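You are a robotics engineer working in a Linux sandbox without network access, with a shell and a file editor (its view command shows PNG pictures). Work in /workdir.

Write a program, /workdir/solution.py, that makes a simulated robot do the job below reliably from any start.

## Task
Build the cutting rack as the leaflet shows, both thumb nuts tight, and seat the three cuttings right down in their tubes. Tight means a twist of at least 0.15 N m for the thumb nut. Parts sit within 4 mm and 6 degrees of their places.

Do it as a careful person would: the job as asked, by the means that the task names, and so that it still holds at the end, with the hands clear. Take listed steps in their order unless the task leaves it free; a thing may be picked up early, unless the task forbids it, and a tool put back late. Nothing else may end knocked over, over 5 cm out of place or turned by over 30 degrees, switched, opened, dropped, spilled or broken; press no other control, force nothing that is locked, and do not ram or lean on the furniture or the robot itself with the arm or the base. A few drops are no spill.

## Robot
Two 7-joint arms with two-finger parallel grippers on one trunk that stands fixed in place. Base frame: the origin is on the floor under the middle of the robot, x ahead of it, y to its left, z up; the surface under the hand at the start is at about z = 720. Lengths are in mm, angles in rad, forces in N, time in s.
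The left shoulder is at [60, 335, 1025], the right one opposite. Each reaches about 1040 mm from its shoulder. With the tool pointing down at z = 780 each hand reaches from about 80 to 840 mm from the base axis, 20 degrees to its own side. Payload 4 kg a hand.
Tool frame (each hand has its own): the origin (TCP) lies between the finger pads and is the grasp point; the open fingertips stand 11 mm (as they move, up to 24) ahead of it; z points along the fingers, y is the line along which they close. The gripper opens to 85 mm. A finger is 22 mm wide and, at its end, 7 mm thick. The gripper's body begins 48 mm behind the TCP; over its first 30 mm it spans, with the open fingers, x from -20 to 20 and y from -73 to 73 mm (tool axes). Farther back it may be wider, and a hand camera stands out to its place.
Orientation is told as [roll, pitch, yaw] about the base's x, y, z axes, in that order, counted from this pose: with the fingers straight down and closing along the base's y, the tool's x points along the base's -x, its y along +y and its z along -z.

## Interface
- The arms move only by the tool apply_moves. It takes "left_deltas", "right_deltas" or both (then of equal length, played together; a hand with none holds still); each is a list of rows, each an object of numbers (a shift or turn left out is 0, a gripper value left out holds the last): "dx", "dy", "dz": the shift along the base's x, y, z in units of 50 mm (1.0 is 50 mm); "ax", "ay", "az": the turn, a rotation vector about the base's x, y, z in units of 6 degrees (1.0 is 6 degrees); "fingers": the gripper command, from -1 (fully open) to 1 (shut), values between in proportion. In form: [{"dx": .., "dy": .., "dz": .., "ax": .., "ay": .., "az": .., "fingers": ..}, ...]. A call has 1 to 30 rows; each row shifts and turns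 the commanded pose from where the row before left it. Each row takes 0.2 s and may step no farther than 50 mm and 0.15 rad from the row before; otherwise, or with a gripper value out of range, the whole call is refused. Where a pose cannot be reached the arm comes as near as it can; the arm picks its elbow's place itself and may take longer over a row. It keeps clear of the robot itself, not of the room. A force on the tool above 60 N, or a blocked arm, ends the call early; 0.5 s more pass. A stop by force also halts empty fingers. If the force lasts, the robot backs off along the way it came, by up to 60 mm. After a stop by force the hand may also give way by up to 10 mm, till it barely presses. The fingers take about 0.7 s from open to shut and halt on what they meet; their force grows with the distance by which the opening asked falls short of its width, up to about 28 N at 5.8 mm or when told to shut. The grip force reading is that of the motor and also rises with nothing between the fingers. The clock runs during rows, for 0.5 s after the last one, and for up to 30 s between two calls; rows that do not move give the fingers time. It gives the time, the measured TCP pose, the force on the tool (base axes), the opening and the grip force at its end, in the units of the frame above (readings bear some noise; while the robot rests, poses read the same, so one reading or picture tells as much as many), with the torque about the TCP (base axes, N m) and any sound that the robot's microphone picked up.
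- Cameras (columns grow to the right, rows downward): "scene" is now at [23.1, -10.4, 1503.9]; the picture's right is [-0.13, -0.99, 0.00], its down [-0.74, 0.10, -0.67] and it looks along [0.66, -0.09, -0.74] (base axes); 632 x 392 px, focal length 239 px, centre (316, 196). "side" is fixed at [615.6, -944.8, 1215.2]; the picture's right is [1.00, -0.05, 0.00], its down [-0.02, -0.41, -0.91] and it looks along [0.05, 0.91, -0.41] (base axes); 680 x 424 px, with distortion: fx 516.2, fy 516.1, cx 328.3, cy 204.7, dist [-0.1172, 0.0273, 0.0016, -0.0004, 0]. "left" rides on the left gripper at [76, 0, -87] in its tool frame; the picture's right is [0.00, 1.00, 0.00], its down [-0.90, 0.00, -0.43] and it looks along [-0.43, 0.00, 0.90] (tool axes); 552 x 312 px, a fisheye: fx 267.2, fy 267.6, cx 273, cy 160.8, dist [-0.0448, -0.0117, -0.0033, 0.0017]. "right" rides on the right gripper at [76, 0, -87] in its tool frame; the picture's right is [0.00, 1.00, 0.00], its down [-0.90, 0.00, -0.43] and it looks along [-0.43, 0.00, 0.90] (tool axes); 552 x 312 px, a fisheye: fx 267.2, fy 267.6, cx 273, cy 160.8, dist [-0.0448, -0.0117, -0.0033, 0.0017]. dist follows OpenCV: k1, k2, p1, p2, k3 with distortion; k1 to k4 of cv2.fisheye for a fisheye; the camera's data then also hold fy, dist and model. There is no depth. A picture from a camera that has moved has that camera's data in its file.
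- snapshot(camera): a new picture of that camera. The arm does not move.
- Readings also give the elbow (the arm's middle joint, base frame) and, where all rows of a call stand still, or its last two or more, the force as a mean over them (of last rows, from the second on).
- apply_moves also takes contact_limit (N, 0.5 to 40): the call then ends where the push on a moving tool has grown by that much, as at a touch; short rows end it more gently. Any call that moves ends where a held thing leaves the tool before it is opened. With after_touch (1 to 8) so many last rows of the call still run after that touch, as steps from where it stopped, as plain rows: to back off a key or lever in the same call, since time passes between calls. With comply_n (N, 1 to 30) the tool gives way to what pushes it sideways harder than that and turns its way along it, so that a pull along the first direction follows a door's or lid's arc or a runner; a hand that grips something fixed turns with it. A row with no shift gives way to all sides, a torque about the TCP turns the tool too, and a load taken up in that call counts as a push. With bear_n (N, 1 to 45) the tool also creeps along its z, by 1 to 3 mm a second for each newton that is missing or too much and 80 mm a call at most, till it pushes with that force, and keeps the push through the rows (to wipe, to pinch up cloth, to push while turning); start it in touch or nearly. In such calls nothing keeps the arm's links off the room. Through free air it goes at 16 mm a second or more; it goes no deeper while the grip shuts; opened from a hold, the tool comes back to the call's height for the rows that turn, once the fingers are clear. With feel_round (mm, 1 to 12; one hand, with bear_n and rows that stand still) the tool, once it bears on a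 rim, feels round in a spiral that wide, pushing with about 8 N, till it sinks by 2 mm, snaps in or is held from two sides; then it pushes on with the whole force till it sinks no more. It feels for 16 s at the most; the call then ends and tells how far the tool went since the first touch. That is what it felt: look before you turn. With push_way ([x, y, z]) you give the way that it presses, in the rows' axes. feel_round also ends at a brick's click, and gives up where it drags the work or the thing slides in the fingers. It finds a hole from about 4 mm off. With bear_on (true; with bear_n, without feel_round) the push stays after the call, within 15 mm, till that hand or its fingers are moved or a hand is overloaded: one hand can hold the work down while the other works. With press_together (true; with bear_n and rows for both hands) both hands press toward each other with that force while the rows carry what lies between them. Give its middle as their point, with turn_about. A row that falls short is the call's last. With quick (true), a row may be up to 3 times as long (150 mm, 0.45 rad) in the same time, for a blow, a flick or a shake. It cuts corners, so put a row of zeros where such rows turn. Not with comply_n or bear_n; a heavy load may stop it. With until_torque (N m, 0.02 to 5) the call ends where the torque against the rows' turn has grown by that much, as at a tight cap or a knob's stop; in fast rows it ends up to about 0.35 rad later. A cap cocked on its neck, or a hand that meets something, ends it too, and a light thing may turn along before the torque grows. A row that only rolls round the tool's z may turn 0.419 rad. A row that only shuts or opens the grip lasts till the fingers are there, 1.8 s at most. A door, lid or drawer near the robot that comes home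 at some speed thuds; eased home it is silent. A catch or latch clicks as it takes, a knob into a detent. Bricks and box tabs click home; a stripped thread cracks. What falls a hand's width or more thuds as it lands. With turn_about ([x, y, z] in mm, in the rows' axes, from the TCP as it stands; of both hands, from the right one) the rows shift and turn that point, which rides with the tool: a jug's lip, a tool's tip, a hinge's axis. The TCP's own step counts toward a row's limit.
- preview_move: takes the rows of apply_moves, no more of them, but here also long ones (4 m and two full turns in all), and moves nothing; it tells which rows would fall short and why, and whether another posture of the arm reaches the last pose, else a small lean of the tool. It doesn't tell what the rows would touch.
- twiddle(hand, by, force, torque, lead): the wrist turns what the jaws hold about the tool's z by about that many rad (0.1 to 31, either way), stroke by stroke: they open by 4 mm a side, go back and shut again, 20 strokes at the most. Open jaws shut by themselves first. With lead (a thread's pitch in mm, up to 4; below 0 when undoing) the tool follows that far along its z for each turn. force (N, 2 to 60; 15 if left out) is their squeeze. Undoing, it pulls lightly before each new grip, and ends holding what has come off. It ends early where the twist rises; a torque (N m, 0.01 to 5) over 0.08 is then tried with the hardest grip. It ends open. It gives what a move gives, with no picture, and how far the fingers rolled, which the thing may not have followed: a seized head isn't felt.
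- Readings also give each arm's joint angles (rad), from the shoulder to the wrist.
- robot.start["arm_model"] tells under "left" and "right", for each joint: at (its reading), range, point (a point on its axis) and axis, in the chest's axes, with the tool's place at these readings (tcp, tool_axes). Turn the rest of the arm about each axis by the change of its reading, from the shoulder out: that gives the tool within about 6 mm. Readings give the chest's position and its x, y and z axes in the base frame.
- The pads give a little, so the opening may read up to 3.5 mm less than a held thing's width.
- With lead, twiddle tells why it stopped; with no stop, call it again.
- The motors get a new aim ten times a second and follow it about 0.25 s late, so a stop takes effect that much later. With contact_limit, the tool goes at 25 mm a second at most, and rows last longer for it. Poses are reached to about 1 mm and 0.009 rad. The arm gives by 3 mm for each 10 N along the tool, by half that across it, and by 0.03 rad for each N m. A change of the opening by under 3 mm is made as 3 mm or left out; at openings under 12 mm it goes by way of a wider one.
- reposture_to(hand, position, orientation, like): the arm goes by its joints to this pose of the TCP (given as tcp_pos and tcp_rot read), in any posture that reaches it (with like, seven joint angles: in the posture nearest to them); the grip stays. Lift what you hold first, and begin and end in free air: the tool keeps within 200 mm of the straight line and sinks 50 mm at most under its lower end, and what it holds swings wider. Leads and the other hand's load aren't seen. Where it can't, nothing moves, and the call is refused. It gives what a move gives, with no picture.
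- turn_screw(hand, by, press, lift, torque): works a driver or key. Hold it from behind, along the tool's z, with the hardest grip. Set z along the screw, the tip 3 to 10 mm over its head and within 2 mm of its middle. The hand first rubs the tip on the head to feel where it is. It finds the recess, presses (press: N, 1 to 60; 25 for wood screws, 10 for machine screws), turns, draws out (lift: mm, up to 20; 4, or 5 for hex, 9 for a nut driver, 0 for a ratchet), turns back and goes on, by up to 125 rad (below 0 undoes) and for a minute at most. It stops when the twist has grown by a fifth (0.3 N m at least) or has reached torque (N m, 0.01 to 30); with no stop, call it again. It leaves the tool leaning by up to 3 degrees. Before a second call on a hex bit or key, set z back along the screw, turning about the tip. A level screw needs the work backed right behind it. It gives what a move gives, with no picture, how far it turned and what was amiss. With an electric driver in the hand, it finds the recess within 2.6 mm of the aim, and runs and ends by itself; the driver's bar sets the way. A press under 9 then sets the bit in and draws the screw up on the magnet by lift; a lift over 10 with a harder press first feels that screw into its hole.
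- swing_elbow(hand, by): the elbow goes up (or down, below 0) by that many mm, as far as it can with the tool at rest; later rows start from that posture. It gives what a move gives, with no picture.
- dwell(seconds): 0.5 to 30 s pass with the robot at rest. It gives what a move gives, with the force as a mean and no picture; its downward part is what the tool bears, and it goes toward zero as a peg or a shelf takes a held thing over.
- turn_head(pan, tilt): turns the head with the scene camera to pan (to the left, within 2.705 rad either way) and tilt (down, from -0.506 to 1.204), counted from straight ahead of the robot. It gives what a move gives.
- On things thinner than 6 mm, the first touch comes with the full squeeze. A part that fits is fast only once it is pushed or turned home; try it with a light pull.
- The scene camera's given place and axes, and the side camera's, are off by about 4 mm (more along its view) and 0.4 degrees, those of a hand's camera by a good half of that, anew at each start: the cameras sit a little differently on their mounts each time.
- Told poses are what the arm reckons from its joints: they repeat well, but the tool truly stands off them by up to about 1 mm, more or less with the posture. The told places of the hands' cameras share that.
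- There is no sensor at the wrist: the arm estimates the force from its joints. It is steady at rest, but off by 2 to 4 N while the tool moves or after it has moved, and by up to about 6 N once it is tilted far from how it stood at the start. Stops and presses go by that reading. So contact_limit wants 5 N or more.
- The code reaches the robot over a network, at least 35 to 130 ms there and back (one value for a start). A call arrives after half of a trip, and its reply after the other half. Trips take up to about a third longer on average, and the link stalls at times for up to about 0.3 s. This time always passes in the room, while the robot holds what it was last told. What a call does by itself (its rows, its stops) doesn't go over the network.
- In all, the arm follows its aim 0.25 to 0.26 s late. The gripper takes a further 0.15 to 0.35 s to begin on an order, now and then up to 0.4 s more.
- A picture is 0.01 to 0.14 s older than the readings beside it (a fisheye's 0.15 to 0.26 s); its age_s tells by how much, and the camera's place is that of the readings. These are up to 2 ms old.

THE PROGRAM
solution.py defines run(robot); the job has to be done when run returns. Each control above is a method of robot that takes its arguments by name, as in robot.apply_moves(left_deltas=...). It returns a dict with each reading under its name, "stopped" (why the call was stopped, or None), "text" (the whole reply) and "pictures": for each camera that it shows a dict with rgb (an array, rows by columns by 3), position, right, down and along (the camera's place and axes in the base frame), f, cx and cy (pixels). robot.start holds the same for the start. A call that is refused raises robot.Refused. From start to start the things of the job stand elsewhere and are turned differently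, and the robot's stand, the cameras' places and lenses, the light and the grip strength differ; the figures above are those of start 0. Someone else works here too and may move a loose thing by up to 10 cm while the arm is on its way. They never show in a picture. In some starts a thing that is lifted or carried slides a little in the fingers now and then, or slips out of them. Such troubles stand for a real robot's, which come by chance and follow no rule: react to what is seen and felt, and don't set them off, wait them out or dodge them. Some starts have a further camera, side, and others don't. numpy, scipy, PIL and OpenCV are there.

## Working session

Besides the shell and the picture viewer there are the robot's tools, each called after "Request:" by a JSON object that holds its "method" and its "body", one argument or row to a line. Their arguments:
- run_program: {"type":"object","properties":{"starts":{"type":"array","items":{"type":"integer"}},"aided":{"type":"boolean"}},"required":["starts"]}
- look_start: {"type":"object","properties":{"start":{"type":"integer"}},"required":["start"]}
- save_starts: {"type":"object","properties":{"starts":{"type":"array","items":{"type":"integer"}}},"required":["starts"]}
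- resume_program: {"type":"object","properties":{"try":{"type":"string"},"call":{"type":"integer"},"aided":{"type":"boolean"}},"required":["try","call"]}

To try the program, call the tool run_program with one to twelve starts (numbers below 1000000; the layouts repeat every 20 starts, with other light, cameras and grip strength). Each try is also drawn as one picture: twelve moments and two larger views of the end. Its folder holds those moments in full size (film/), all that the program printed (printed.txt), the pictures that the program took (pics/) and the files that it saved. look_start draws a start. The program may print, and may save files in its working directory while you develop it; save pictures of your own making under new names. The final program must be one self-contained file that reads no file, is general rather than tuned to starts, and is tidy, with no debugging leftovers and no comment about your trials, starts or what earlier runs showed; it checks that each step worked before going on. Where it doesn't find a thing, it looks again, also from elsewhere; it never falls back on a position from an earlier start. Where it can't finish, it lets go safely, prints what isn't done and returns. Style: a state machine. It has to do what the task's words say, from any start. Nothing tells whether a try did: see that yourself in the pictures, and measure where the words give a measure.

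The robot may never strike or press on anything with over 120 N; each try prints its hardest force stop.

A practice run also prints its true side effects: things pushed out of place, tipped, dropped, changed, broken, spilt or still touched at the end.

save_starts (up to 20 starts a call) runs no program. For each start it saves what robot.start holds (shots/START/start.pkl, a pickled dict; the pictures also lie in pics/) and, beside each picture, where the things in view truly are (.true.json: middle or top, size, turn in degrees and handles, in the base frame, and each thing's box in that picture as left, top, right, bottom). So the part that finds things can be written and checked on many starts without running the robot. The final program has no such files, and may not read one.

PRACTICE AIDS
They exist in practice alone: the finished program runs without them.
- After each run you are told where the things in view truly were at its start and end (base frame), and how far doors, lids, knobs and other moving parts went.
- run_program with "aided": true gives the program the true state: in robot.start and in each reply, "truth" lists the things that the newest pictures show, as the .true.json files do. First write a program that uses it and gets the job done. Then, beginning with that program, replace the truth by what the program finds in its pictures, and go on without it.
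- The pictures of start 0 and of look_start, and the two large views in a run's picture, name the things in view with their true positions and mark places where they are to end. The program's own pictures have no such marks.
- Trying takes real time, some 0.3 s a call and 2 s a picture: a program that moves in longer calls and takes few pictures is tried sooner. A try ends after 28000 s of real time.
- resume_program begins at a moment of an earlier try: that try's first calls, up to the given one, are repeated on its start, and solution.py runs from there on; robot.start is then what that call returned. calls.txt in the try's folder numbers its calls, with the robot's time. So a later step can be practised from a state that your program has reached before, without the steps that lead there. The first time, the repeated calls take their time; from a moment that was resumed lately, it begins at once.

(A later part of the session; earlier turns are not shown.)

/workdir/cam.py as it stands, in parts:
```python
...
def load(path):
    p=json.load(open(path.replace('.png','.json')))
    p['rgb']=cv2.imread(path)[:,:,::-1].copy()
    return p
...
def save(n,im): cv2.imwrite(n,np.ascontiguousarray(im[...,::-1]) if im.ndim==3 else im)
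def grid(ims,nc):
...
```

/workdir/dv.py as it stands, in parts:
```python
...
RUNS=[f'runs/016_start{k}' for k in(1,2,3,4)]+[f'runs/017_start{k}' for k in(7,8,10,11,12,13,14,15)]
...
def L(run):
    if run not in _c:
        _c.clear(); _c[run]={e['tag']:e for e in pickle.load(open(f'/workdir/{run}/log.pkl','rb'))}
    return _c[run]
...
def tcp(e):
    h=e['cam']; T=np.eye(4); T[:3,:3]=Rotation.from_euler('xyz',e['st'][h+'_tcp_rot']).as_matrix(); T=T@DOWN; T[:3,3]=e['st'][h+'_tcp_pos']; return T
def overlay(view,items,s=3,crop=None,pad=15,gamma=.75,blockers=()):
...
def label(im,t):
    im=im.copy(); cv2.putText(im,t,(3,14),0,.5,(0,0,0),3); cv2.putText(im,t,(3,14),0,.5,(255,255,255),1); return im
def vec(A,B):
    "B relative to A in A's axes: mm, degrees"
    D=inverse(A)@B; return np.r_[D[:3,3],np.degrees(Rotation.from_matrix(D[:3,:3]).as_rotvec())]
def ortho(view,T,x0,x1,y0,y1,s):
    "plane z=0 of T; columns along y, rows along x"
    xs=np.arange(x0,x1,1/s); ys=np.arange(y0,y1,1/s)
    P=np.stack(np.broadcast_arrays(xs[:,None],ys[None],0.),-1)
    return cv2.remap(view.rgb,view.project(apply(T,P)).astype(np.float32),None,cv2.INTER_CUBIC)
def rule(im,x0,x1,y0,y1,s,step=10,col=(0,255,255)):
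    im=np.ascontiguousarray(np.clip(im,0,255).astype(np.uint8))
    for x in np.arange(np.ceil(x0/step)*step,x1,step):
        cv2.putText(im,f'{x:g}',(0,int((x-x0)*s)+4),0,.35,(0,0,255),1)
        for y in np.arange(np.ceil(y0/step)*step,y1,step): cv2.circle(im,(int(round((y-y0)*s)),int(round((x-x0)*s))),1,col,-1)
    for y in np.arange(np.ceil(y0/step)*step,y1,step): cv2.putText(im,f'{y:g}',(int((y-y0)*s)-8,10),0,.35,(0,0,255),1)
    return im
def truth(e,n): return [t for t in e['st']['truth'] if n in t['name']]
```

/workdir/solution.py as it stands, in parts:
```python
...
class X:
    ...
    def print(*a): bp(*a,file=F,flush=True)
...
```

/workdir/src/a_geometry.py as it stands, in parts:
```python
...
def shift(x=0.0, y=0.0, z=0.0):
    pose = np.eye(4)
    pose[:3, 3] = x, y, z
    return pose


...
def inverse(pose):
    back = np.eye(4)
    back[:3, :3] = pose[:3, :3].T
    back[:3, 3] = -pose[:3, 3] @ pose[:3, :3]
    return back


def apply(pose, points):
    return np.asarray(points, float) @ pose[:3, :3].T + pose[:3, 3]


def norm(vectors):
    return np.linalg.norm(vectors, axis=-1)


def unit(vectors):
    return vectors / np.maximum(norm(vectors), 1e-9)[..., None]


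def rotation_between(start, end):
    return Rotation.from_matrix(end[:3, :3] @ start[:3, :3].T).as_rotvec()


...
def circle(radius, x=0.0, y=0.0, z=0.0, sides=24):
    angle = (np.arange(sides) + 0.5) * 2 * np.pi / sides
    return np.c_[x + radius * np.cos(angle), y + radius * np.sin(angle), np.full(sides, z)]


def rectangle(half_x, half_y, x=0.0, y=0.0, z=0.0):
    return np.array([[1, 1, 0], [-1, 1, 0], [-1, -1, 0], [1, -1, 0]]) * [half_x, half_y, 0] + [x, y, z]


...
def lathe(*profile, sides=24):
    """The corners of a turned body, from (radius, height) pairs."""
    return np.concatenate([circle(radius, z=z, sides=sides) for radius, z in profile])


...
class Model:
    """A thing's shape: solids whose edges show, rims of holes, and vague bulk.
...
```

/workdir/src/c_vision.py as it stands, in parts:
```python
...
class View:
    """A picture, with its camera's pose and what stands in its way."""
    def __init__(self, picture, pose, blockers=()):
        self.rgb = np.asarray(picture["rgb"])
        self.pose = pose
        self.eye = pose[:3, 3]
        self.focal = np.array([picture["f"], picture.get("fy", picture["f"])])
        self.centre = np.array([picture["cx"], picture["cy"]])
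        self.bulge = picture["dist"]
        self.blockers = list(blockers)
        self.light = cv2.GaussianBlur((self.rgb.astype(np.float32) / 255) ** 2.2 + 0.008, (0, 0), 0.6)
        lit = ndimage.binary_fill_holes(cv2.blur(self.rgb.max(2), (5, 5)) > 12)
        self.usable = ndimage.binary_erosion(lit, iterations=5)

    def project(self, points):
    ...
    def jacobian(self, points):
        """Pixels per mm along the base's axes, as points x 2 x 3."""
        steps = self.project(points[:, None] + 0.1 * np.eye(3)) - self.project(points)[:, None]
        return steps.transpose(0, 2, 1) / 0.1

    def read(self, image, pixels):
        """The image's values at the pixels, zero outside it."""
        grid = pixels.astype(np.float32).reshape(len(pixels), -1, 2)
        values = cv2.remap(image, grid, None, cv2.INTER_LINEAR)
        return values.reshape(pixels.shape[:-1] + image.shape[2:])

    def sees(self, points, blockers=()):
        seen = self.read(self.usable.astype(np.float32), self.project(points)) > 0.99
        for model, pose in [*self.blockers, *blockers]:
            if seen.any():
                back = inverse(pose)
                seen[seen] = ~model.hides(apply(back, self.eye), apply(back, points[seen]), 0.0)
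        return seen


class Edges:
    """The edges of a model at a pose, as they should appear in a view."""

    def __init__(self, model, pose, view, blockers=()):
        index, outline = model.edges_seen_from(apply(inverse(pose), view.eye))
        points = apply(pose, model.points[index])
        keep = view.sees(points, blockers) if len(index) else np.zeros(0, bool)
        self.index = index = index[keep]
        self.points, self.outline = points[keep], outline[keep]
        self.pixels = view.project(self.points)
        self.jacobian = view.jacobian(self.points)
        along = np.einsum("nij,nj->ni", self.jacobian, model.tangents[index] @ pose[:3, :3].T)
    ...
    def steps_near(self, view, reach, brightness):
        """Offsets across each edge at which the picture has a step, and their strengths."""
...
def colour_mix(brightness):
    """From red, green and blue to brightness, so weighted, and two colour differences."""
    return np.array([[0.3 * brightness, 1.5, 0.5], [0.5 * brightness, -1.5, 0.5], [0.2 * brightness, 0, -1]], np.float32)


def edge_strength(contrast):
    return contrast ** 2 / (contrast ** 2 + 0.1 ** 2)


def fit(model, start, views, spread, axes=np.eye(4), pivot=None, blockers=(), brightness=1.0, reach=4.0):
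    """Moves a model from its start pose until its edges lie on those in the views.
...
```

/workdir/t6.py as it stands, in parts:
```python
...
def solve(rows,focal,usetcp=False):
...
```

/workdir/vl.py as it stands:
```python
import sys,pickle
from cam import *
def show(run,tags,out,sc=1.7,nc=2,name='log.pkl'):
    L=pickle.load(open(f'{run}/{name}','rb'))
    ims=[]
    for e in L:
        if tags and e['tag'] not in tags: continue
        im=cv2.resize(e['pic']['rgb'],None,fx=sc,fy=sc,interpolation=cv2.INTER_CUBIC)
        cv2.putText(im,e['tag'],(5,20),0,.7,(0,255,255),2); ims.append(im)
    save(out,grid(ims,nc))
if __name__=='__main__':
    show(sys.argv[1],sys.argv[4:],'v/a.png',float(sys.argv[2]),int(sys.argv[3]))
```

View /workdir/v/a.png

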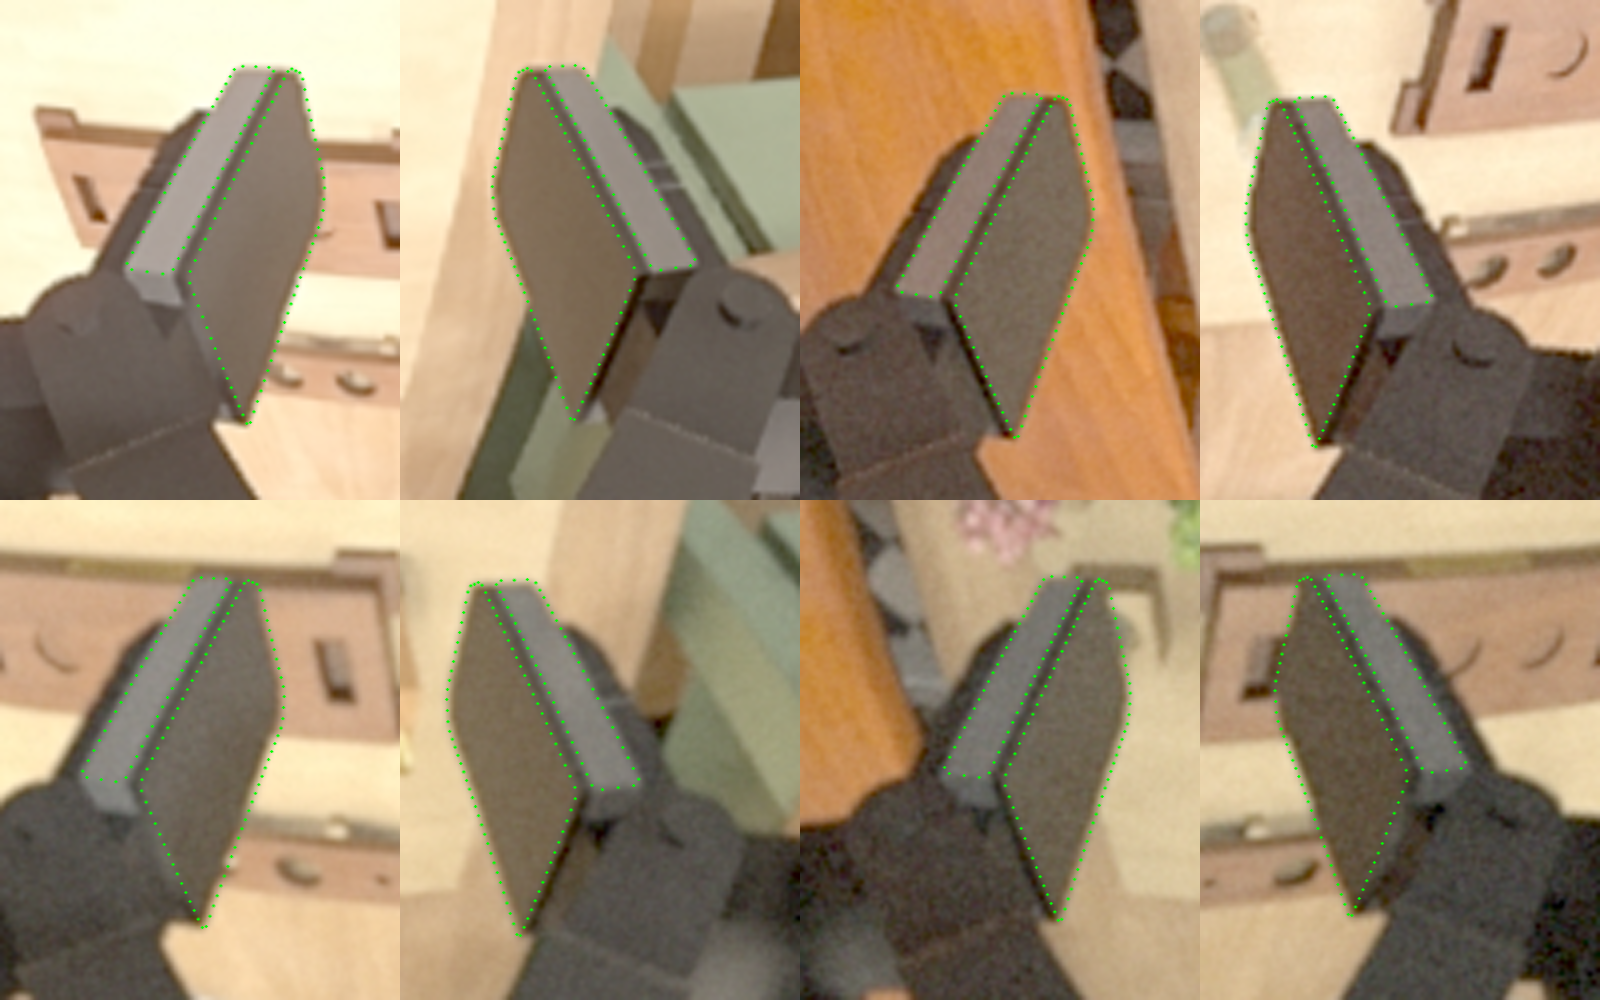

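```bash
cd /workdir && cat > src/b_kit.py <<'EOF'


# --------------------------------------------------------------- the gripper

FULL_OPENING = 85.0


def fingertip(opening):
    """How far the fingertips stand ahead of the TCP."""
    return float(np.interp(opening, [0, 14, 24, 42, 55, 70, 85], [24.3, 24.3, 23.9, 22, 19.6, 16, 11]))


def pad_marks(opening):
    """The outlines of the pads and of their pale side strips."""
    rims = []
    for side in (-1, 1):
        inner, tip = side * opening / 2, fingertip(opening)
        face = [(11, -37.4), (11, -3.2), (8.1, 0), (-8.1, 0), (-11, -3.2), (-11, -37.4)]
        strip = [(1.7, -37.4), (6.6, -37.4), (6.6, -3.2), (1.7, -3.2)]
        rims.append(np.array([(x, inner, tip + z) for x, z in face])[::side])
        rims.append(np.array([(11, inner + side * y, tip + z) for y, z in strip])[::side])
    return Model(rims=rims, bulk=[box(10, 10, -70, -60)], spacing=1.5)


def finger_bulk(opening):
    """The fingers and their links, a little oversize."""
    inner, tip = opening / 2, fingertip(opening)
    bulk = []
    for side in (-1, 1):
        bulk.append(box(11.6, 4.1, tip - 38, tip + 0.4, y=side * (inner + 3.5)))
        bulk.append(box(8, 4, tip - 40, tip - 11, y=side * (inner + 9)))
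        bulk.append(np.r_[box(15, 11, tip - 50, tip - 38, y=side * (inner + 13)),
                          rectangle(20, (inner + 24) / 2, y=side * (inner + 34) / 2, z=-70)])
    return Model(bulk=bulk)
EOF
python3 - <<'EOF'
s=open('/workdir/src/c_vision.py').read()
s=s.replace('''        self.usable = ndimage.binary_erosion(lit, iterations=5)
''','''        self.usable = ndimage.binary_erosion(lit, iterations=5).astype(np.float32)
        self.edge_maps = {}
''').replace("self.usable.astype(np.float32), self","self.usable, self")
s=s.replace('''        return seen

''','''        return seen

    def edge_map(self, brightness):
        """Per pixel, (a, b, c): an edge with normal angle t scores (a + b cos 2t + c sin 2t) squared."""
        if brightness not in self.edge_maps:
            channels = np.log(cv2.GaussianBlur(self.light, (0, 0), 0.7)) @ colour_mix(brightness)
            down, right = np.gradient(channels, axis=(0, 1))
            xx, xy, yy = (right * right).sum(2), (right * down).sum(2), (down * down).sum(2)
            energy = xx + yy + 1e-9
            scale = np.sqrt(edge_strength(np.sqrt(energy))) * self.usable / (2 * energy)
            self.edge_maps[brightness] = np.dstack([energy, xx - yy, 2 * xy]) * scale[..., None]
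        return self.edge_maps[brightness]

''',1)
s+='''

def scan(model, pose, views, shifts, blockers=(), brightness=1.0):
    """For each shift of the posed model, the share of its edges that the views confirm."""
    score, weight = np.zeros(len(shifts)), 1e-9
    for view in views:
        edges = Edges(model, pose, view, blockers)
        some = slice(None, None, 1 + len(edges.points) // 120)
        if len(edges.points):
            pixels = edges.pixels[some] + np.einsum("nij,sj->sni", edges.jacobian[some], shifts, optimize=True)
            nx, ny = edges.across[some].T
            response = (view.read(view.edge_map(brightness), pixels) * np.c_[nx * 0 + 1, nx * nx - ny * ny, 2 * nx * ny]).sum(2)
            score += response ** 2 @ edges.weights[some] * some.step
            weight += edges.weights[some].sum() * some.step
    return score / weight


def lattice(spans, steps):
    """Points of a regular grid about the origin."""
    axes = [np.arange(-(span // step), span // step + 1) * step for span, step in zip(spans, steps)]
    return np.stack(np.meshgrid(*axes), -1).reshape(-1, len(axes))


def camera_pose(picture):
    pose = shift(*picture["position"])
    pose[:3, :3] = Rotation.from_matrix(np.c_[picture["right"], picture["down"], picture["along"]]).as_matrix()
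    return pose


def true_mount(picture, told_mount, opening):
    """Where a hand's camera really sits in the tool frame, going by the pads in its picture."""
    view, pads = View(picture, told_mount), pad_marks(opening)
    shifts = lattice((9, 9, 10), (0.8, 0.8, 2)) @ told_mount[:3, :3].T
    rough = shift(*shifts[scan(pads, np.eye(4), [view], shifts).argmax()])
    pose, support = fit(pads, rough, [view], [3] * 3 + [0.0035] * 3, pivot=view.eye, reach=3)
    return inverse(pose) @ told_mount, support
'''
open('/workdir/src/c_vision.py','w').write(s)
EOF
cat >> dv.py <<'EOF'
_m={}
def mounts(run):
    if run not in _m:
        k=int(run.split('start')[1]); st=pickle.load(open(f'/workdir/shots/{k}/start.pkl','rb')); _m[run]={}
        for h in('left','right'):
            p=st['pictures'][h]; told=inverse(tcp(dict(cam=h,st=st)))@camera_pose(p)
            _m[run][h]=(told,true_mount(p,told,st[h+'_gripper_width'])[0])
    return _m[run]
def V(run,tag):
    e=L(run)[tag]; told,true=mounts(run)[e['cam']]; T=camera_pose(e['pic'])@inverse(told)
    v=View(e['pic'],T@true,[(finger_bulk(e['st'][e['cam']+'_gripper_width']),T)]); v.tool=T; v.e=e
    return v
def shape_fit(make,p0,sp,obs,iters=3,br=1):
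    "obs: list of dict(views,pose,spread,axes,blockers)"
    from scipy.spatial import cKDTree
    from bundle import collect
    p=np.array(p0,float); sp=np.array(sp,float)
    for it in range(iters):
        m=make(p); dP=[]
        for d in np.eye(len(p)):
            q=make(p+2e-3*d).points; dd=q[cKDTree(q).query(m.points)[1]]-m.points; dd[norm(dd)>.02]=0; dP.append(dd/2e-3)
        dP=np.stack(dP,-1); H=np.diag(1/sp**2); g=-H@(p-p0); RR=[]
        for o in obs:
            ax=o.get('axes',np.eye(4)); Q,o['q']=fit(m,o['pose'],o['views'],o['spread'],ax,blockers=o.get('blockers',()),brightness=br); o['fit']=Q
            if o['q']<.4: continue
            c=apply(o['pose'],m.centre); Js=[];Jp=[];r=[];ww=[]
            for v in o['views']:
                E=Edges(m,Q,v,o.get('blockers',()))
                if not len(E.points): continue
                off,st=E.steps_near(v,3,br); mm=st*np.exp(-.5*(off/1.5)**2); k=mm.argmax(1); i=np.arange(len(k)); pull=np.einsum('ni,nij->nj',E.across,E.jacobian)
                r.append(off[i,k]); ww.append(E.weights/6*st[i,k]*(mm[i,k]>.1)); Js.append(np.einsum('nj,njk->nk',pull@Q[:3,:3],dP[E.index])); Jp.append(np.c_[pull@ax[:3,:3],np.cross(E.points-c,pull)@ax[:3,:3]])
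            Js,Jp,r,ww=map(np.concatenate,(Js,Jp,r,ww)); ww=ww/(1+(r/1.)**2); pr=1/np.array(o['spread'])**2
            dx=np.r_[(apply(Q,m.centre)-c)@ax[:3,:3],rotation_between(o['pose'],Q)@ax[:3,:3]]
            Hp=Jp.T@(Jp*ww[:,None])+np.diag(pr); C=Js.T@(Jp*ww[:,None])
            H+=Js.T@(Js*ww[:,None])-C@np.linalg.solve(Hp,C.T); g+=Js.T@(ww*r)-C@np.linalg.solve(Hp,Jp.T@(ww*r)-pr*dx); RR.append(np.median(abs(r[ww>0])))
        p=p+np.linalg.solve(H,g); print(p,'res',round(np.mean(RR),3),'n',len(RR),'q',round(np.mean([o['q'] for o in obs]),2))
    print('sd',np.sqrt(np.diag(np.linalg.inv(H))))
    return make(p)
def near(m,T,v,span=(5,5,0),step=1,br=1,bl=()):
    S=lattice(span,[step]*3); return shift(*S[scan(m,T,[v],S,bl,br).argmax()])@T
EOF
cat > t9.py <<'EOF'
from dv import *
print(mounts(RUNS[0])['left'][0],mounts(RUNS[1])['right'][0])
def mk(p):
    a,b,c,h1,h2,t,r,top,th=p
    return Model([box(a,t,-th,0),np.r_[box(b,t,0,h1),rectangle(c,t,z=h2)],lathe((r,h2),(r,top-.5),(r-.5,top))])
p0=[17,32,22,10,58,7,3,77,14]; m=mk(p0); obs=[]
for run in RUNS[4:]:
    for tag in('up0_0lift','up0_0hover','up1_0lift','up1_0hover','rail_0far','rail_0near','up1_0done'):
        if tag not in L(run): continue
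        v=V(run,tag)
        for t in truth(v.e,'upright'):
            T=shift(*t['centre'])@shift(z=-31.5)
            if t['tilt']>1 or norm(T[:3,3]-v.eye)>260: continue
            bl=[]
            if abs(T[2,3]-752)<2: bl=[(Model([box(40,112,-20,0)]),shift(718,-75,752))]
            if abs(T[2,3]-746)<2: continue
            obs.append(dict(views=[v],pose=near(m,T,v,(4,4,2),bl=bl),spread=[1.5,1.5,1,.01,.01,.01],blockers=bl,tag=tag,T=T))
m=shape_fit(mk,p0,[1]*9,obs)
for o in obs[:12]: print(o['tag'],vec(o['T'],o['fit']),round(o['q'],2))
save('v/a.png',grid([overlay(o['views'][0],[(m,o['fit'])],400,blockers=o['blockers']) for o in obs[10:22]],4))
EOF
time python3 t9.py
```

```text
[[ -0.    -0.9   -0.43  75.5 ]
 [  1.     0.    -0.     0.13]
 [  0.    -0.43   0.9  -86.3 ]
 [  0.     0.     0.     1.  ]] [[  0.    -0.9   -0.43  75.9 ]
 [  1.     0.     0.     0.42]
 [ -0.    -0.43   0.9  -87.6 ]
 [  0.     0.     0.     1.  ]]
[17.31 32.5  21.32 10.56 58.04  7.01  2.86 77.09 14.37] res 0.278 n 79 q 0.81
[17.47 32.56 21.21 10.36 58.01  7.02  2.84 77.08 14.35] res 0.211 n 79 q 0.82
[17.52 32.56 21.19 10.34 58.01  7.02  2.84 77.09 14.37] res 0.208 n 78 q 0.82
sd [0.69 0.13 0.11 0.63 0.11 0.02 0.02 0.12 0.67]
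up0_0lift [ 0.65 -0.67  0.1  -0.42  0.19  0.08] 0.87
up0_0hover [ 0.71 -0.04  0.19 -0.02  0.04  0.06] 0.88
up1_0lift [ 0.56 -1.2   0.53  0.07  0.24 -0.09] 0.89
up1_0hover [-0.32 -0.26  0.8  -0.12  0.31 -0.07] 0.87
up1_0hover [ 2.03 -3.23 -0.19  0.04  0.03 -0.06] 0.79
rail_0far [-0.42  0.65 -1.83 -0.04 -0.01  0.04] 0.89
rail_0far [ 1.04 -0.65 -1.39  0.02 -0.03  0.06] 0.72
rail_0near [-3.93 -3.74 -1.99  0.12 -0.05  0.04] 0.24
rail_0near [ 2.56  1.23 -1.94 -0.01  0.   -0.01] 0.72
up1_0done [ 0.42 -1.11  0.19  0.17  0.33  0.12] 0.78
up0_0lift [ 0.09 -0.66 -0.52 -0.3   0.19 -0.05] 0.88
up0_0hover [ 0.3   0.48 -1.28 -0.1   0.18 -0.2 ] 0.86
real	0m4.414s
user	0m5.736s
sys	0m0.376s
```

View /workdir/v/a.png

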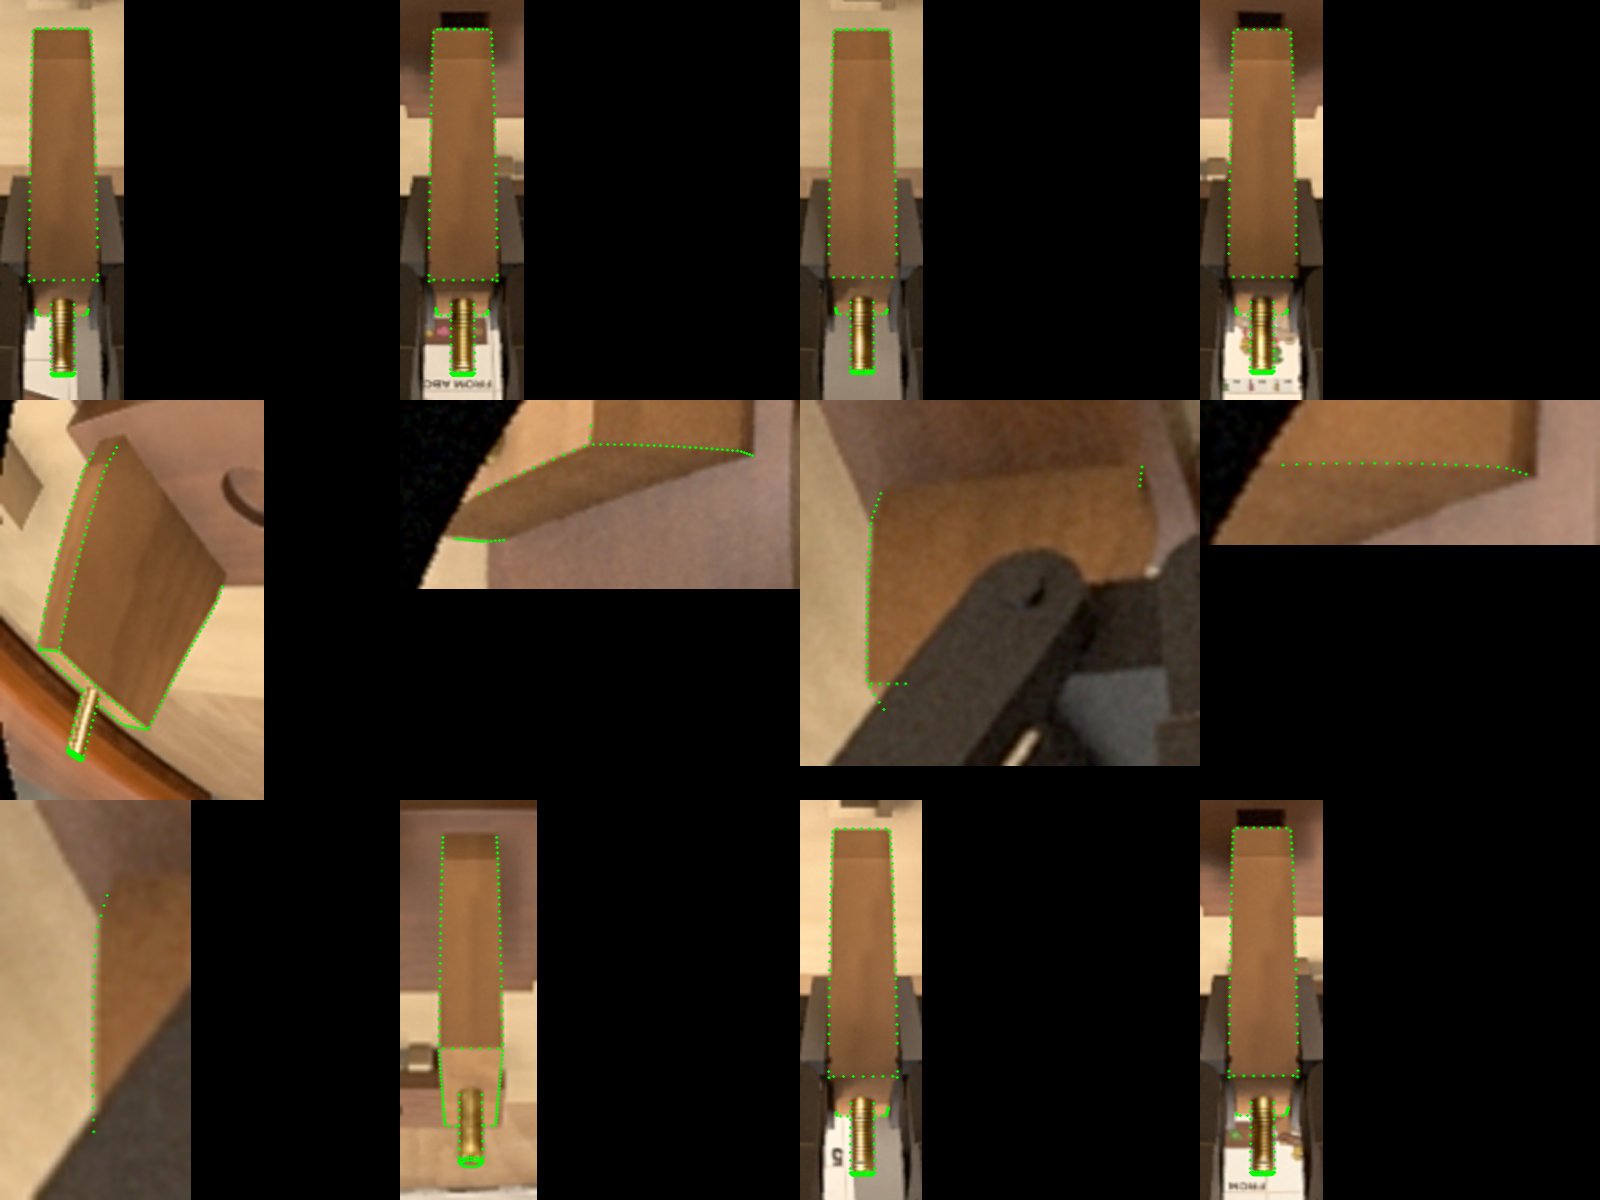

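```bash
cd /workdir && sed -i 's/apply(back, points\[seen\]), 0.0)/apply(back, points[seen]), -0.5)/' src/c_vision.py && python3 - <<'EOF'
s=open('/workdir/src/b_kit.py').read()
s=s.replace("box(11.6, 4.1, tip - 38, tip + 0.4,","box(12, 4.6, tip - 38, tip + 0.8,")
open('/workdir/src/b_kit.py','w').write(s)
s=open('/workdir/dv.py').read()
s=s.replace("def V(run,tag):\n    e=L(run)[tag]; told,true=mounts(run)[e['cam']]; T=camera_pose(e['pic'])@inverse(told)","def V(run,tag):\n    e=L(run)[tag]; told,true=mounts(run)[e['cam']]; T=tcp(e)")
open('/workdir/dv.py','w').write(s)
EOF
cat > t10.py <<'EOF'
from dv import *
def mk(p):
    a,b,t,r,r2,y1,y2=p
    return Model([box(a,b,0,t)],[circle(r,y=y,z=t) for y in(-y1,0,y1)]+[circle(r2,y=y,z=t,sides=12) for y in(-y2,y2)])
p0=[21,106,10,12.8,3.6,46,90]; m=mk(p0); obs=[]
for run in RUNS[4:]:
    for tag in('rail_0far','rail_0near','rail_0done','nut0_0hover','tube0_0near','nut1_0done','up0_0lift'):
        if tag not in L(run): continue
        v=V(run,tag)
        for t in truth(v.e,'tube rail'):
            T=shift(*t['centre'])@shift(z=-5)
            if t['tilt']>1 or norm(T[:3,3]-v.eye)>290: continue
            obs.append(dict(views=[v],pose=near(m,T,v,(4,4,2)),spread=[1.5,1.5,1,.01,.01,.01],tag=tag,T=T))
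m=shape_fit(mk,p0,[1]*7,obs)
for o in obs[7:21]: print(o['tag'],vec(o['T'],o['fit']),round(o['q'],2))
ims=[overlay(o['views'][0],[(m,o['fit'])],400) for o in obs[13:17]]
def mk(p):
    a,b,h,t,r=p
    return Model([lathe((a,0),(a,h)),lathe((b,h),(b,t))],[circle(r,z=t,sides=12)])
p0=[7,11.8,5,15,3]; m=mk(p0); obs=[]
for run in RUNS[4:]:
    for tag in('nut0_0far','nut0_0near','nut0_0done','nut1_0near','nut1_0done','tube0_0near','tube0_0hover','ivy_0hover','nut0_0lift'):
        if tag not in L(run): continue
        v=V(run,tag)
        for t in truth(v.e,'nut'):
            T=shift(*t['centre'])@shift(z=-7.3)
            if t['tilt']>3 or norm(T[:3,3]-v.eye)>220: continue
            if len(Edges(m,T,v).points)<20: continue
            obs.append(dict(views=[v],pose=near(m,T,v,(4,4,0)),spread=[1.5,1.5,.7,.01,.01,1e-4],tag=tag,T=T))
m=shape_fit(mk,p0,[1]*5,obs)
for o in obs[20:32]: print(o['tag'],vec(o['T'],o['fit']),round(o['q'],2))
ims+=[overlay(o['views'][0],[(m,o['fit'])],400) for o in obs[20:28]]
save('v/a.png',grid(ims,4))
EOF
time python3 t10.py
```

```text
[ 21.05 106.35  10.18  12.98   3.69  46.08  90.12] res 0.233 n 45 q 0.79
[ 21.04 106.35  10.2   13.     3.72  46.06  90.04] res 0.193 n 45 q 0.8
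[ 21.04 106.35  10.21  13.     3.75  46.06  89.99] res 0.19 n 45 q 0.8
sd [0.03 0.12 0.08 0.02 0.07 0.06 0.14]
rail_0done [-0.54  0.26 -0.11 -0.03  0.39 -0.37] 0.8
nut0_0hover [-0.35 -0.14 -1.06 -0.   -0.03 -0.51] 0.82
tube0_0near [ 0.25  1.09 -0.12  0.11 -0.03 -0.38] 0.85
nut1_0done [-0.37  0.72 -0.76 -0.13  0.75 -0.42] 0.79
rail_0far [-0.25  0.16 -1.23  0.05  0.37 -0.06] 0.81
rail_0near [-0.89 -0.32 -1.99 -0.03  0.45 -0.05] 0.8
rail_0done [-0.73  0.51 -0.06  0.06  0.27  0.05] 0.8
nut0_0hover [-0.15  0.19 -1.22  0.1  -0.05  0.09] 0.82
tube0_0near [-0.63 -0.08 -0.5  -0.2   0.15  0.64] 0.86
nut1_0done [-0.97  0.88 -0.55 -0.12  0.86  1.02] 0.77
rail_0far [-0.09 -0.01  0.54  0.13  0.74 -0.07] 0.75
rail_0near [ 0.48  0.27  1.45  0.05  0.38 -0.1 ] 0.77
rail_0done [-0.14 -0.05  0.12  0.02  0.26 -0.31] 0.79
nut0_0hover [-0.58 -1.24 -0.56 -0.14 -0.1  -0.4 ] 0.77
[ 6.72 11.92  5.5  15.24  3.25] res 0.459 n 76 q 0.75
[ 6.71 12.    5.64 15.2   3.33] res 0.417 n 76 q 0.77
[ 6.68 12.04  5.71 15.17  3.35] res 0.403 n 76 q 0.78
sd [0.35 0.03 0.22 0.2  0.04]
nut0_0near [-0.96 -0.17  0.24  0.02 -0.02 -0.  ] 0.86
nut0_0near [-1.18  0.27  0.52  0.    0.02 -0.  ] 0.86
nut0_0done [-0.43  0.15  0.08  0.04 -0.12 -0.  ] 0.79
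nut1_0near [-0.39  0.23 -0.47  0.07 -0.18 -0.  ] 0.67
nut1_0done [-0.59  0.76 -0.01  0.06 -0.15 -0.  ] 0.7
tube0_0near [-2.58 -1.2   0.27  0.05 -0.07 -0.  ] 0.79
tube0_0hover [-0.8   0.19  0.16 -0.1   0.01 -0.  ] 0.77
nut0_0lift [-0.54  0.56 -0.15  0.03 -0.07 -0.  ] 0.75
nut0_0far [-0.99 -1.66  0.04 -0.06  0.01  0.  ] 0.77
nut0_0far [-1.31 -1.22  0.33  0.03  0.04 -0.  ] 0.79
nut0_0near [-1.07 -1.17  0.13 -0.01 -0.01  0.  ] 0.8
nut0_0near [-1.33 -0.48  0.43 -0.07 -0.07 -0.  ] 0.81
real	0m6.638s
user	0m7.784s
sys	0m0.420s
```

View /workdir/v/a.png

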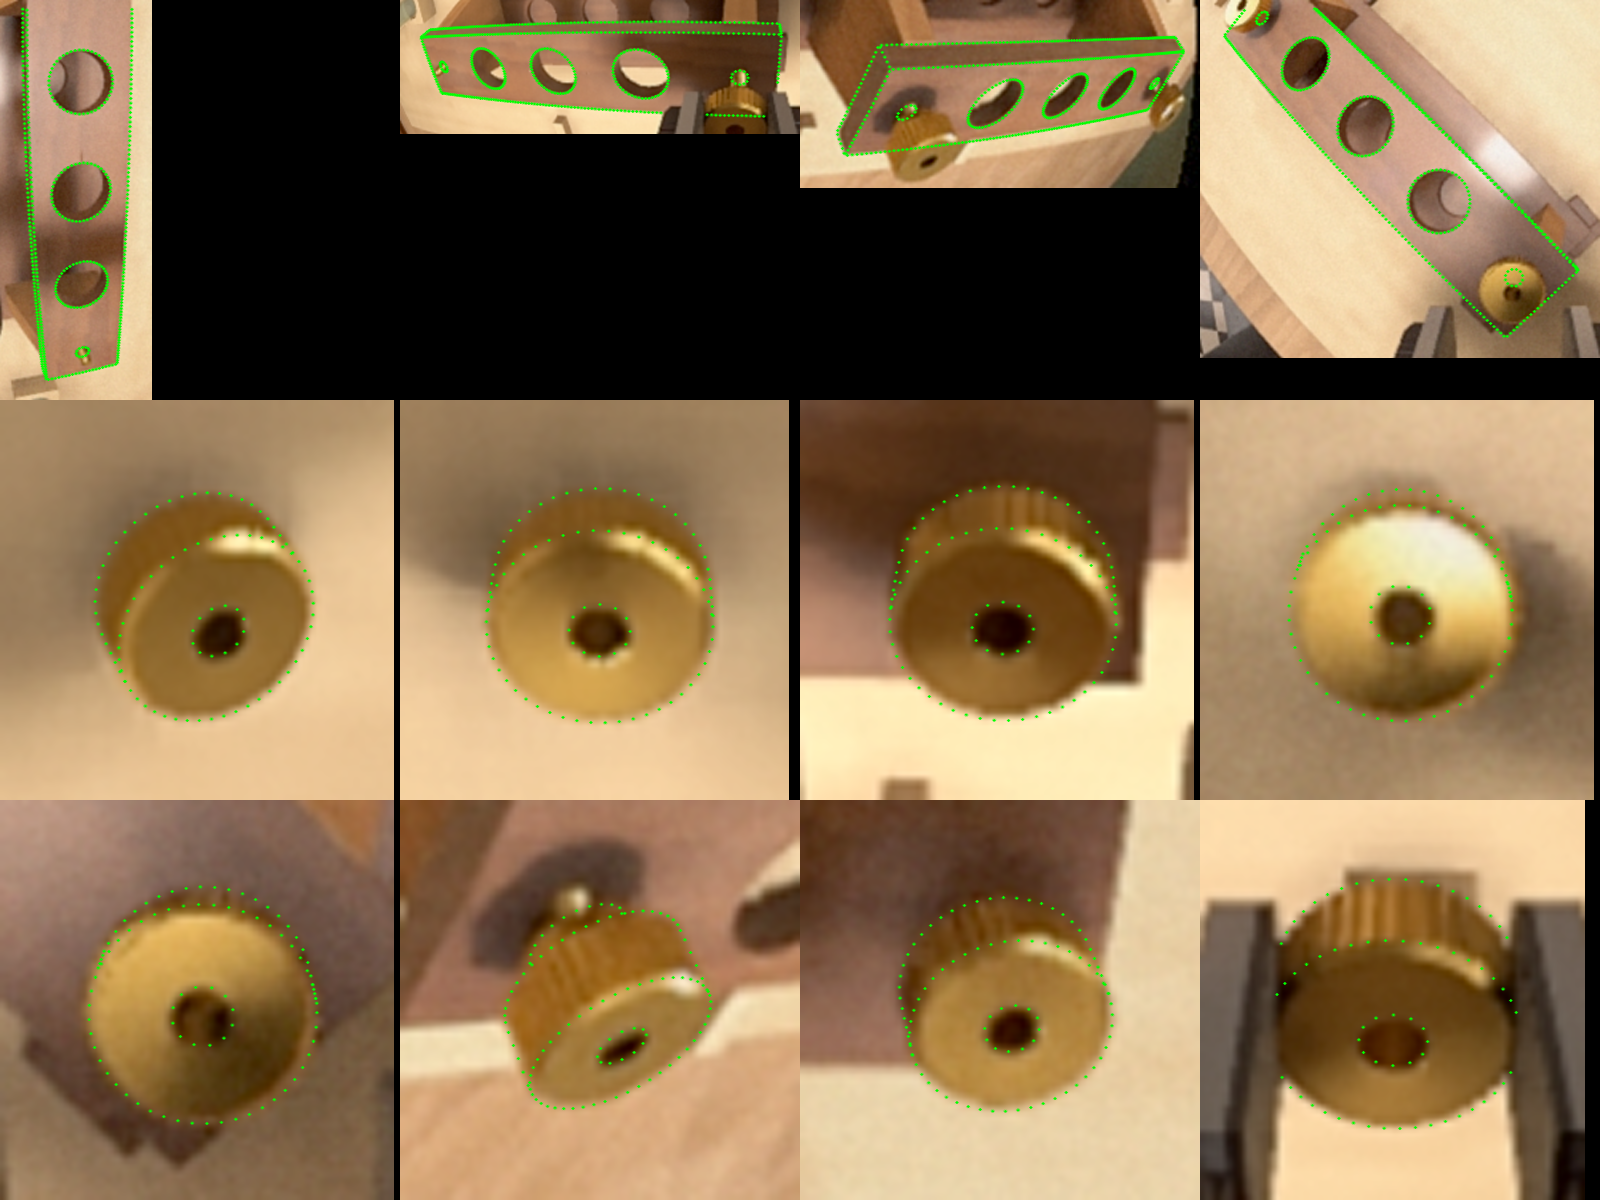

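```bash
cd /workdir && cat > t11.py <<'EOF'
from dv import *
def axial(v,c,z0,z1,s=4,w=25):
    d=v.eye-c; d[2]=0; d=unit(d)
    F=shift(*c); F[:3,:3]=np.c_[-Z,np.cross(Z,d),d]
    return rule(255*(ortho(v,F,-z1,-z0,-w,w,s)/255)**.8,-z1,-z0,-w,w,s)
ims=[]
for run in ('runs/017_start10','runs/017_start14'):
  for tag,n,y in (('ivy_0far','rooting',None),('ivy_0near','ivy',None),('ivy_0lift','ivy',None),('ivy_0done','ivy',None),('tube0_0lift','rooting',-290),('tube0_0hover','rooting',-29),('tube0_0near','rooting',-290)):
    v=V(run,tag); ts=truth(v.e,n)
    if not ts: continue
    t=min(ts,key=lambda t:abs(t['centre'][1]-(y or v.eye[1]))); c=np.array(t['centre'],float)
    if n=='ivy': c+=[1,-1,0]
    ims.append(label(axial(v,c,-60,60),tag))
save('v/a.png',grid(ims,7))
EOF
python3 t11.py; python3 vl.py runs/017_start14 1.3 2 ivy_0far ivy_0near ivy_0hover peper_0done tube1_0near tube1_0hover; mv v/a.png v/b.png; python3 t11.py
```

```text
(no output)
```

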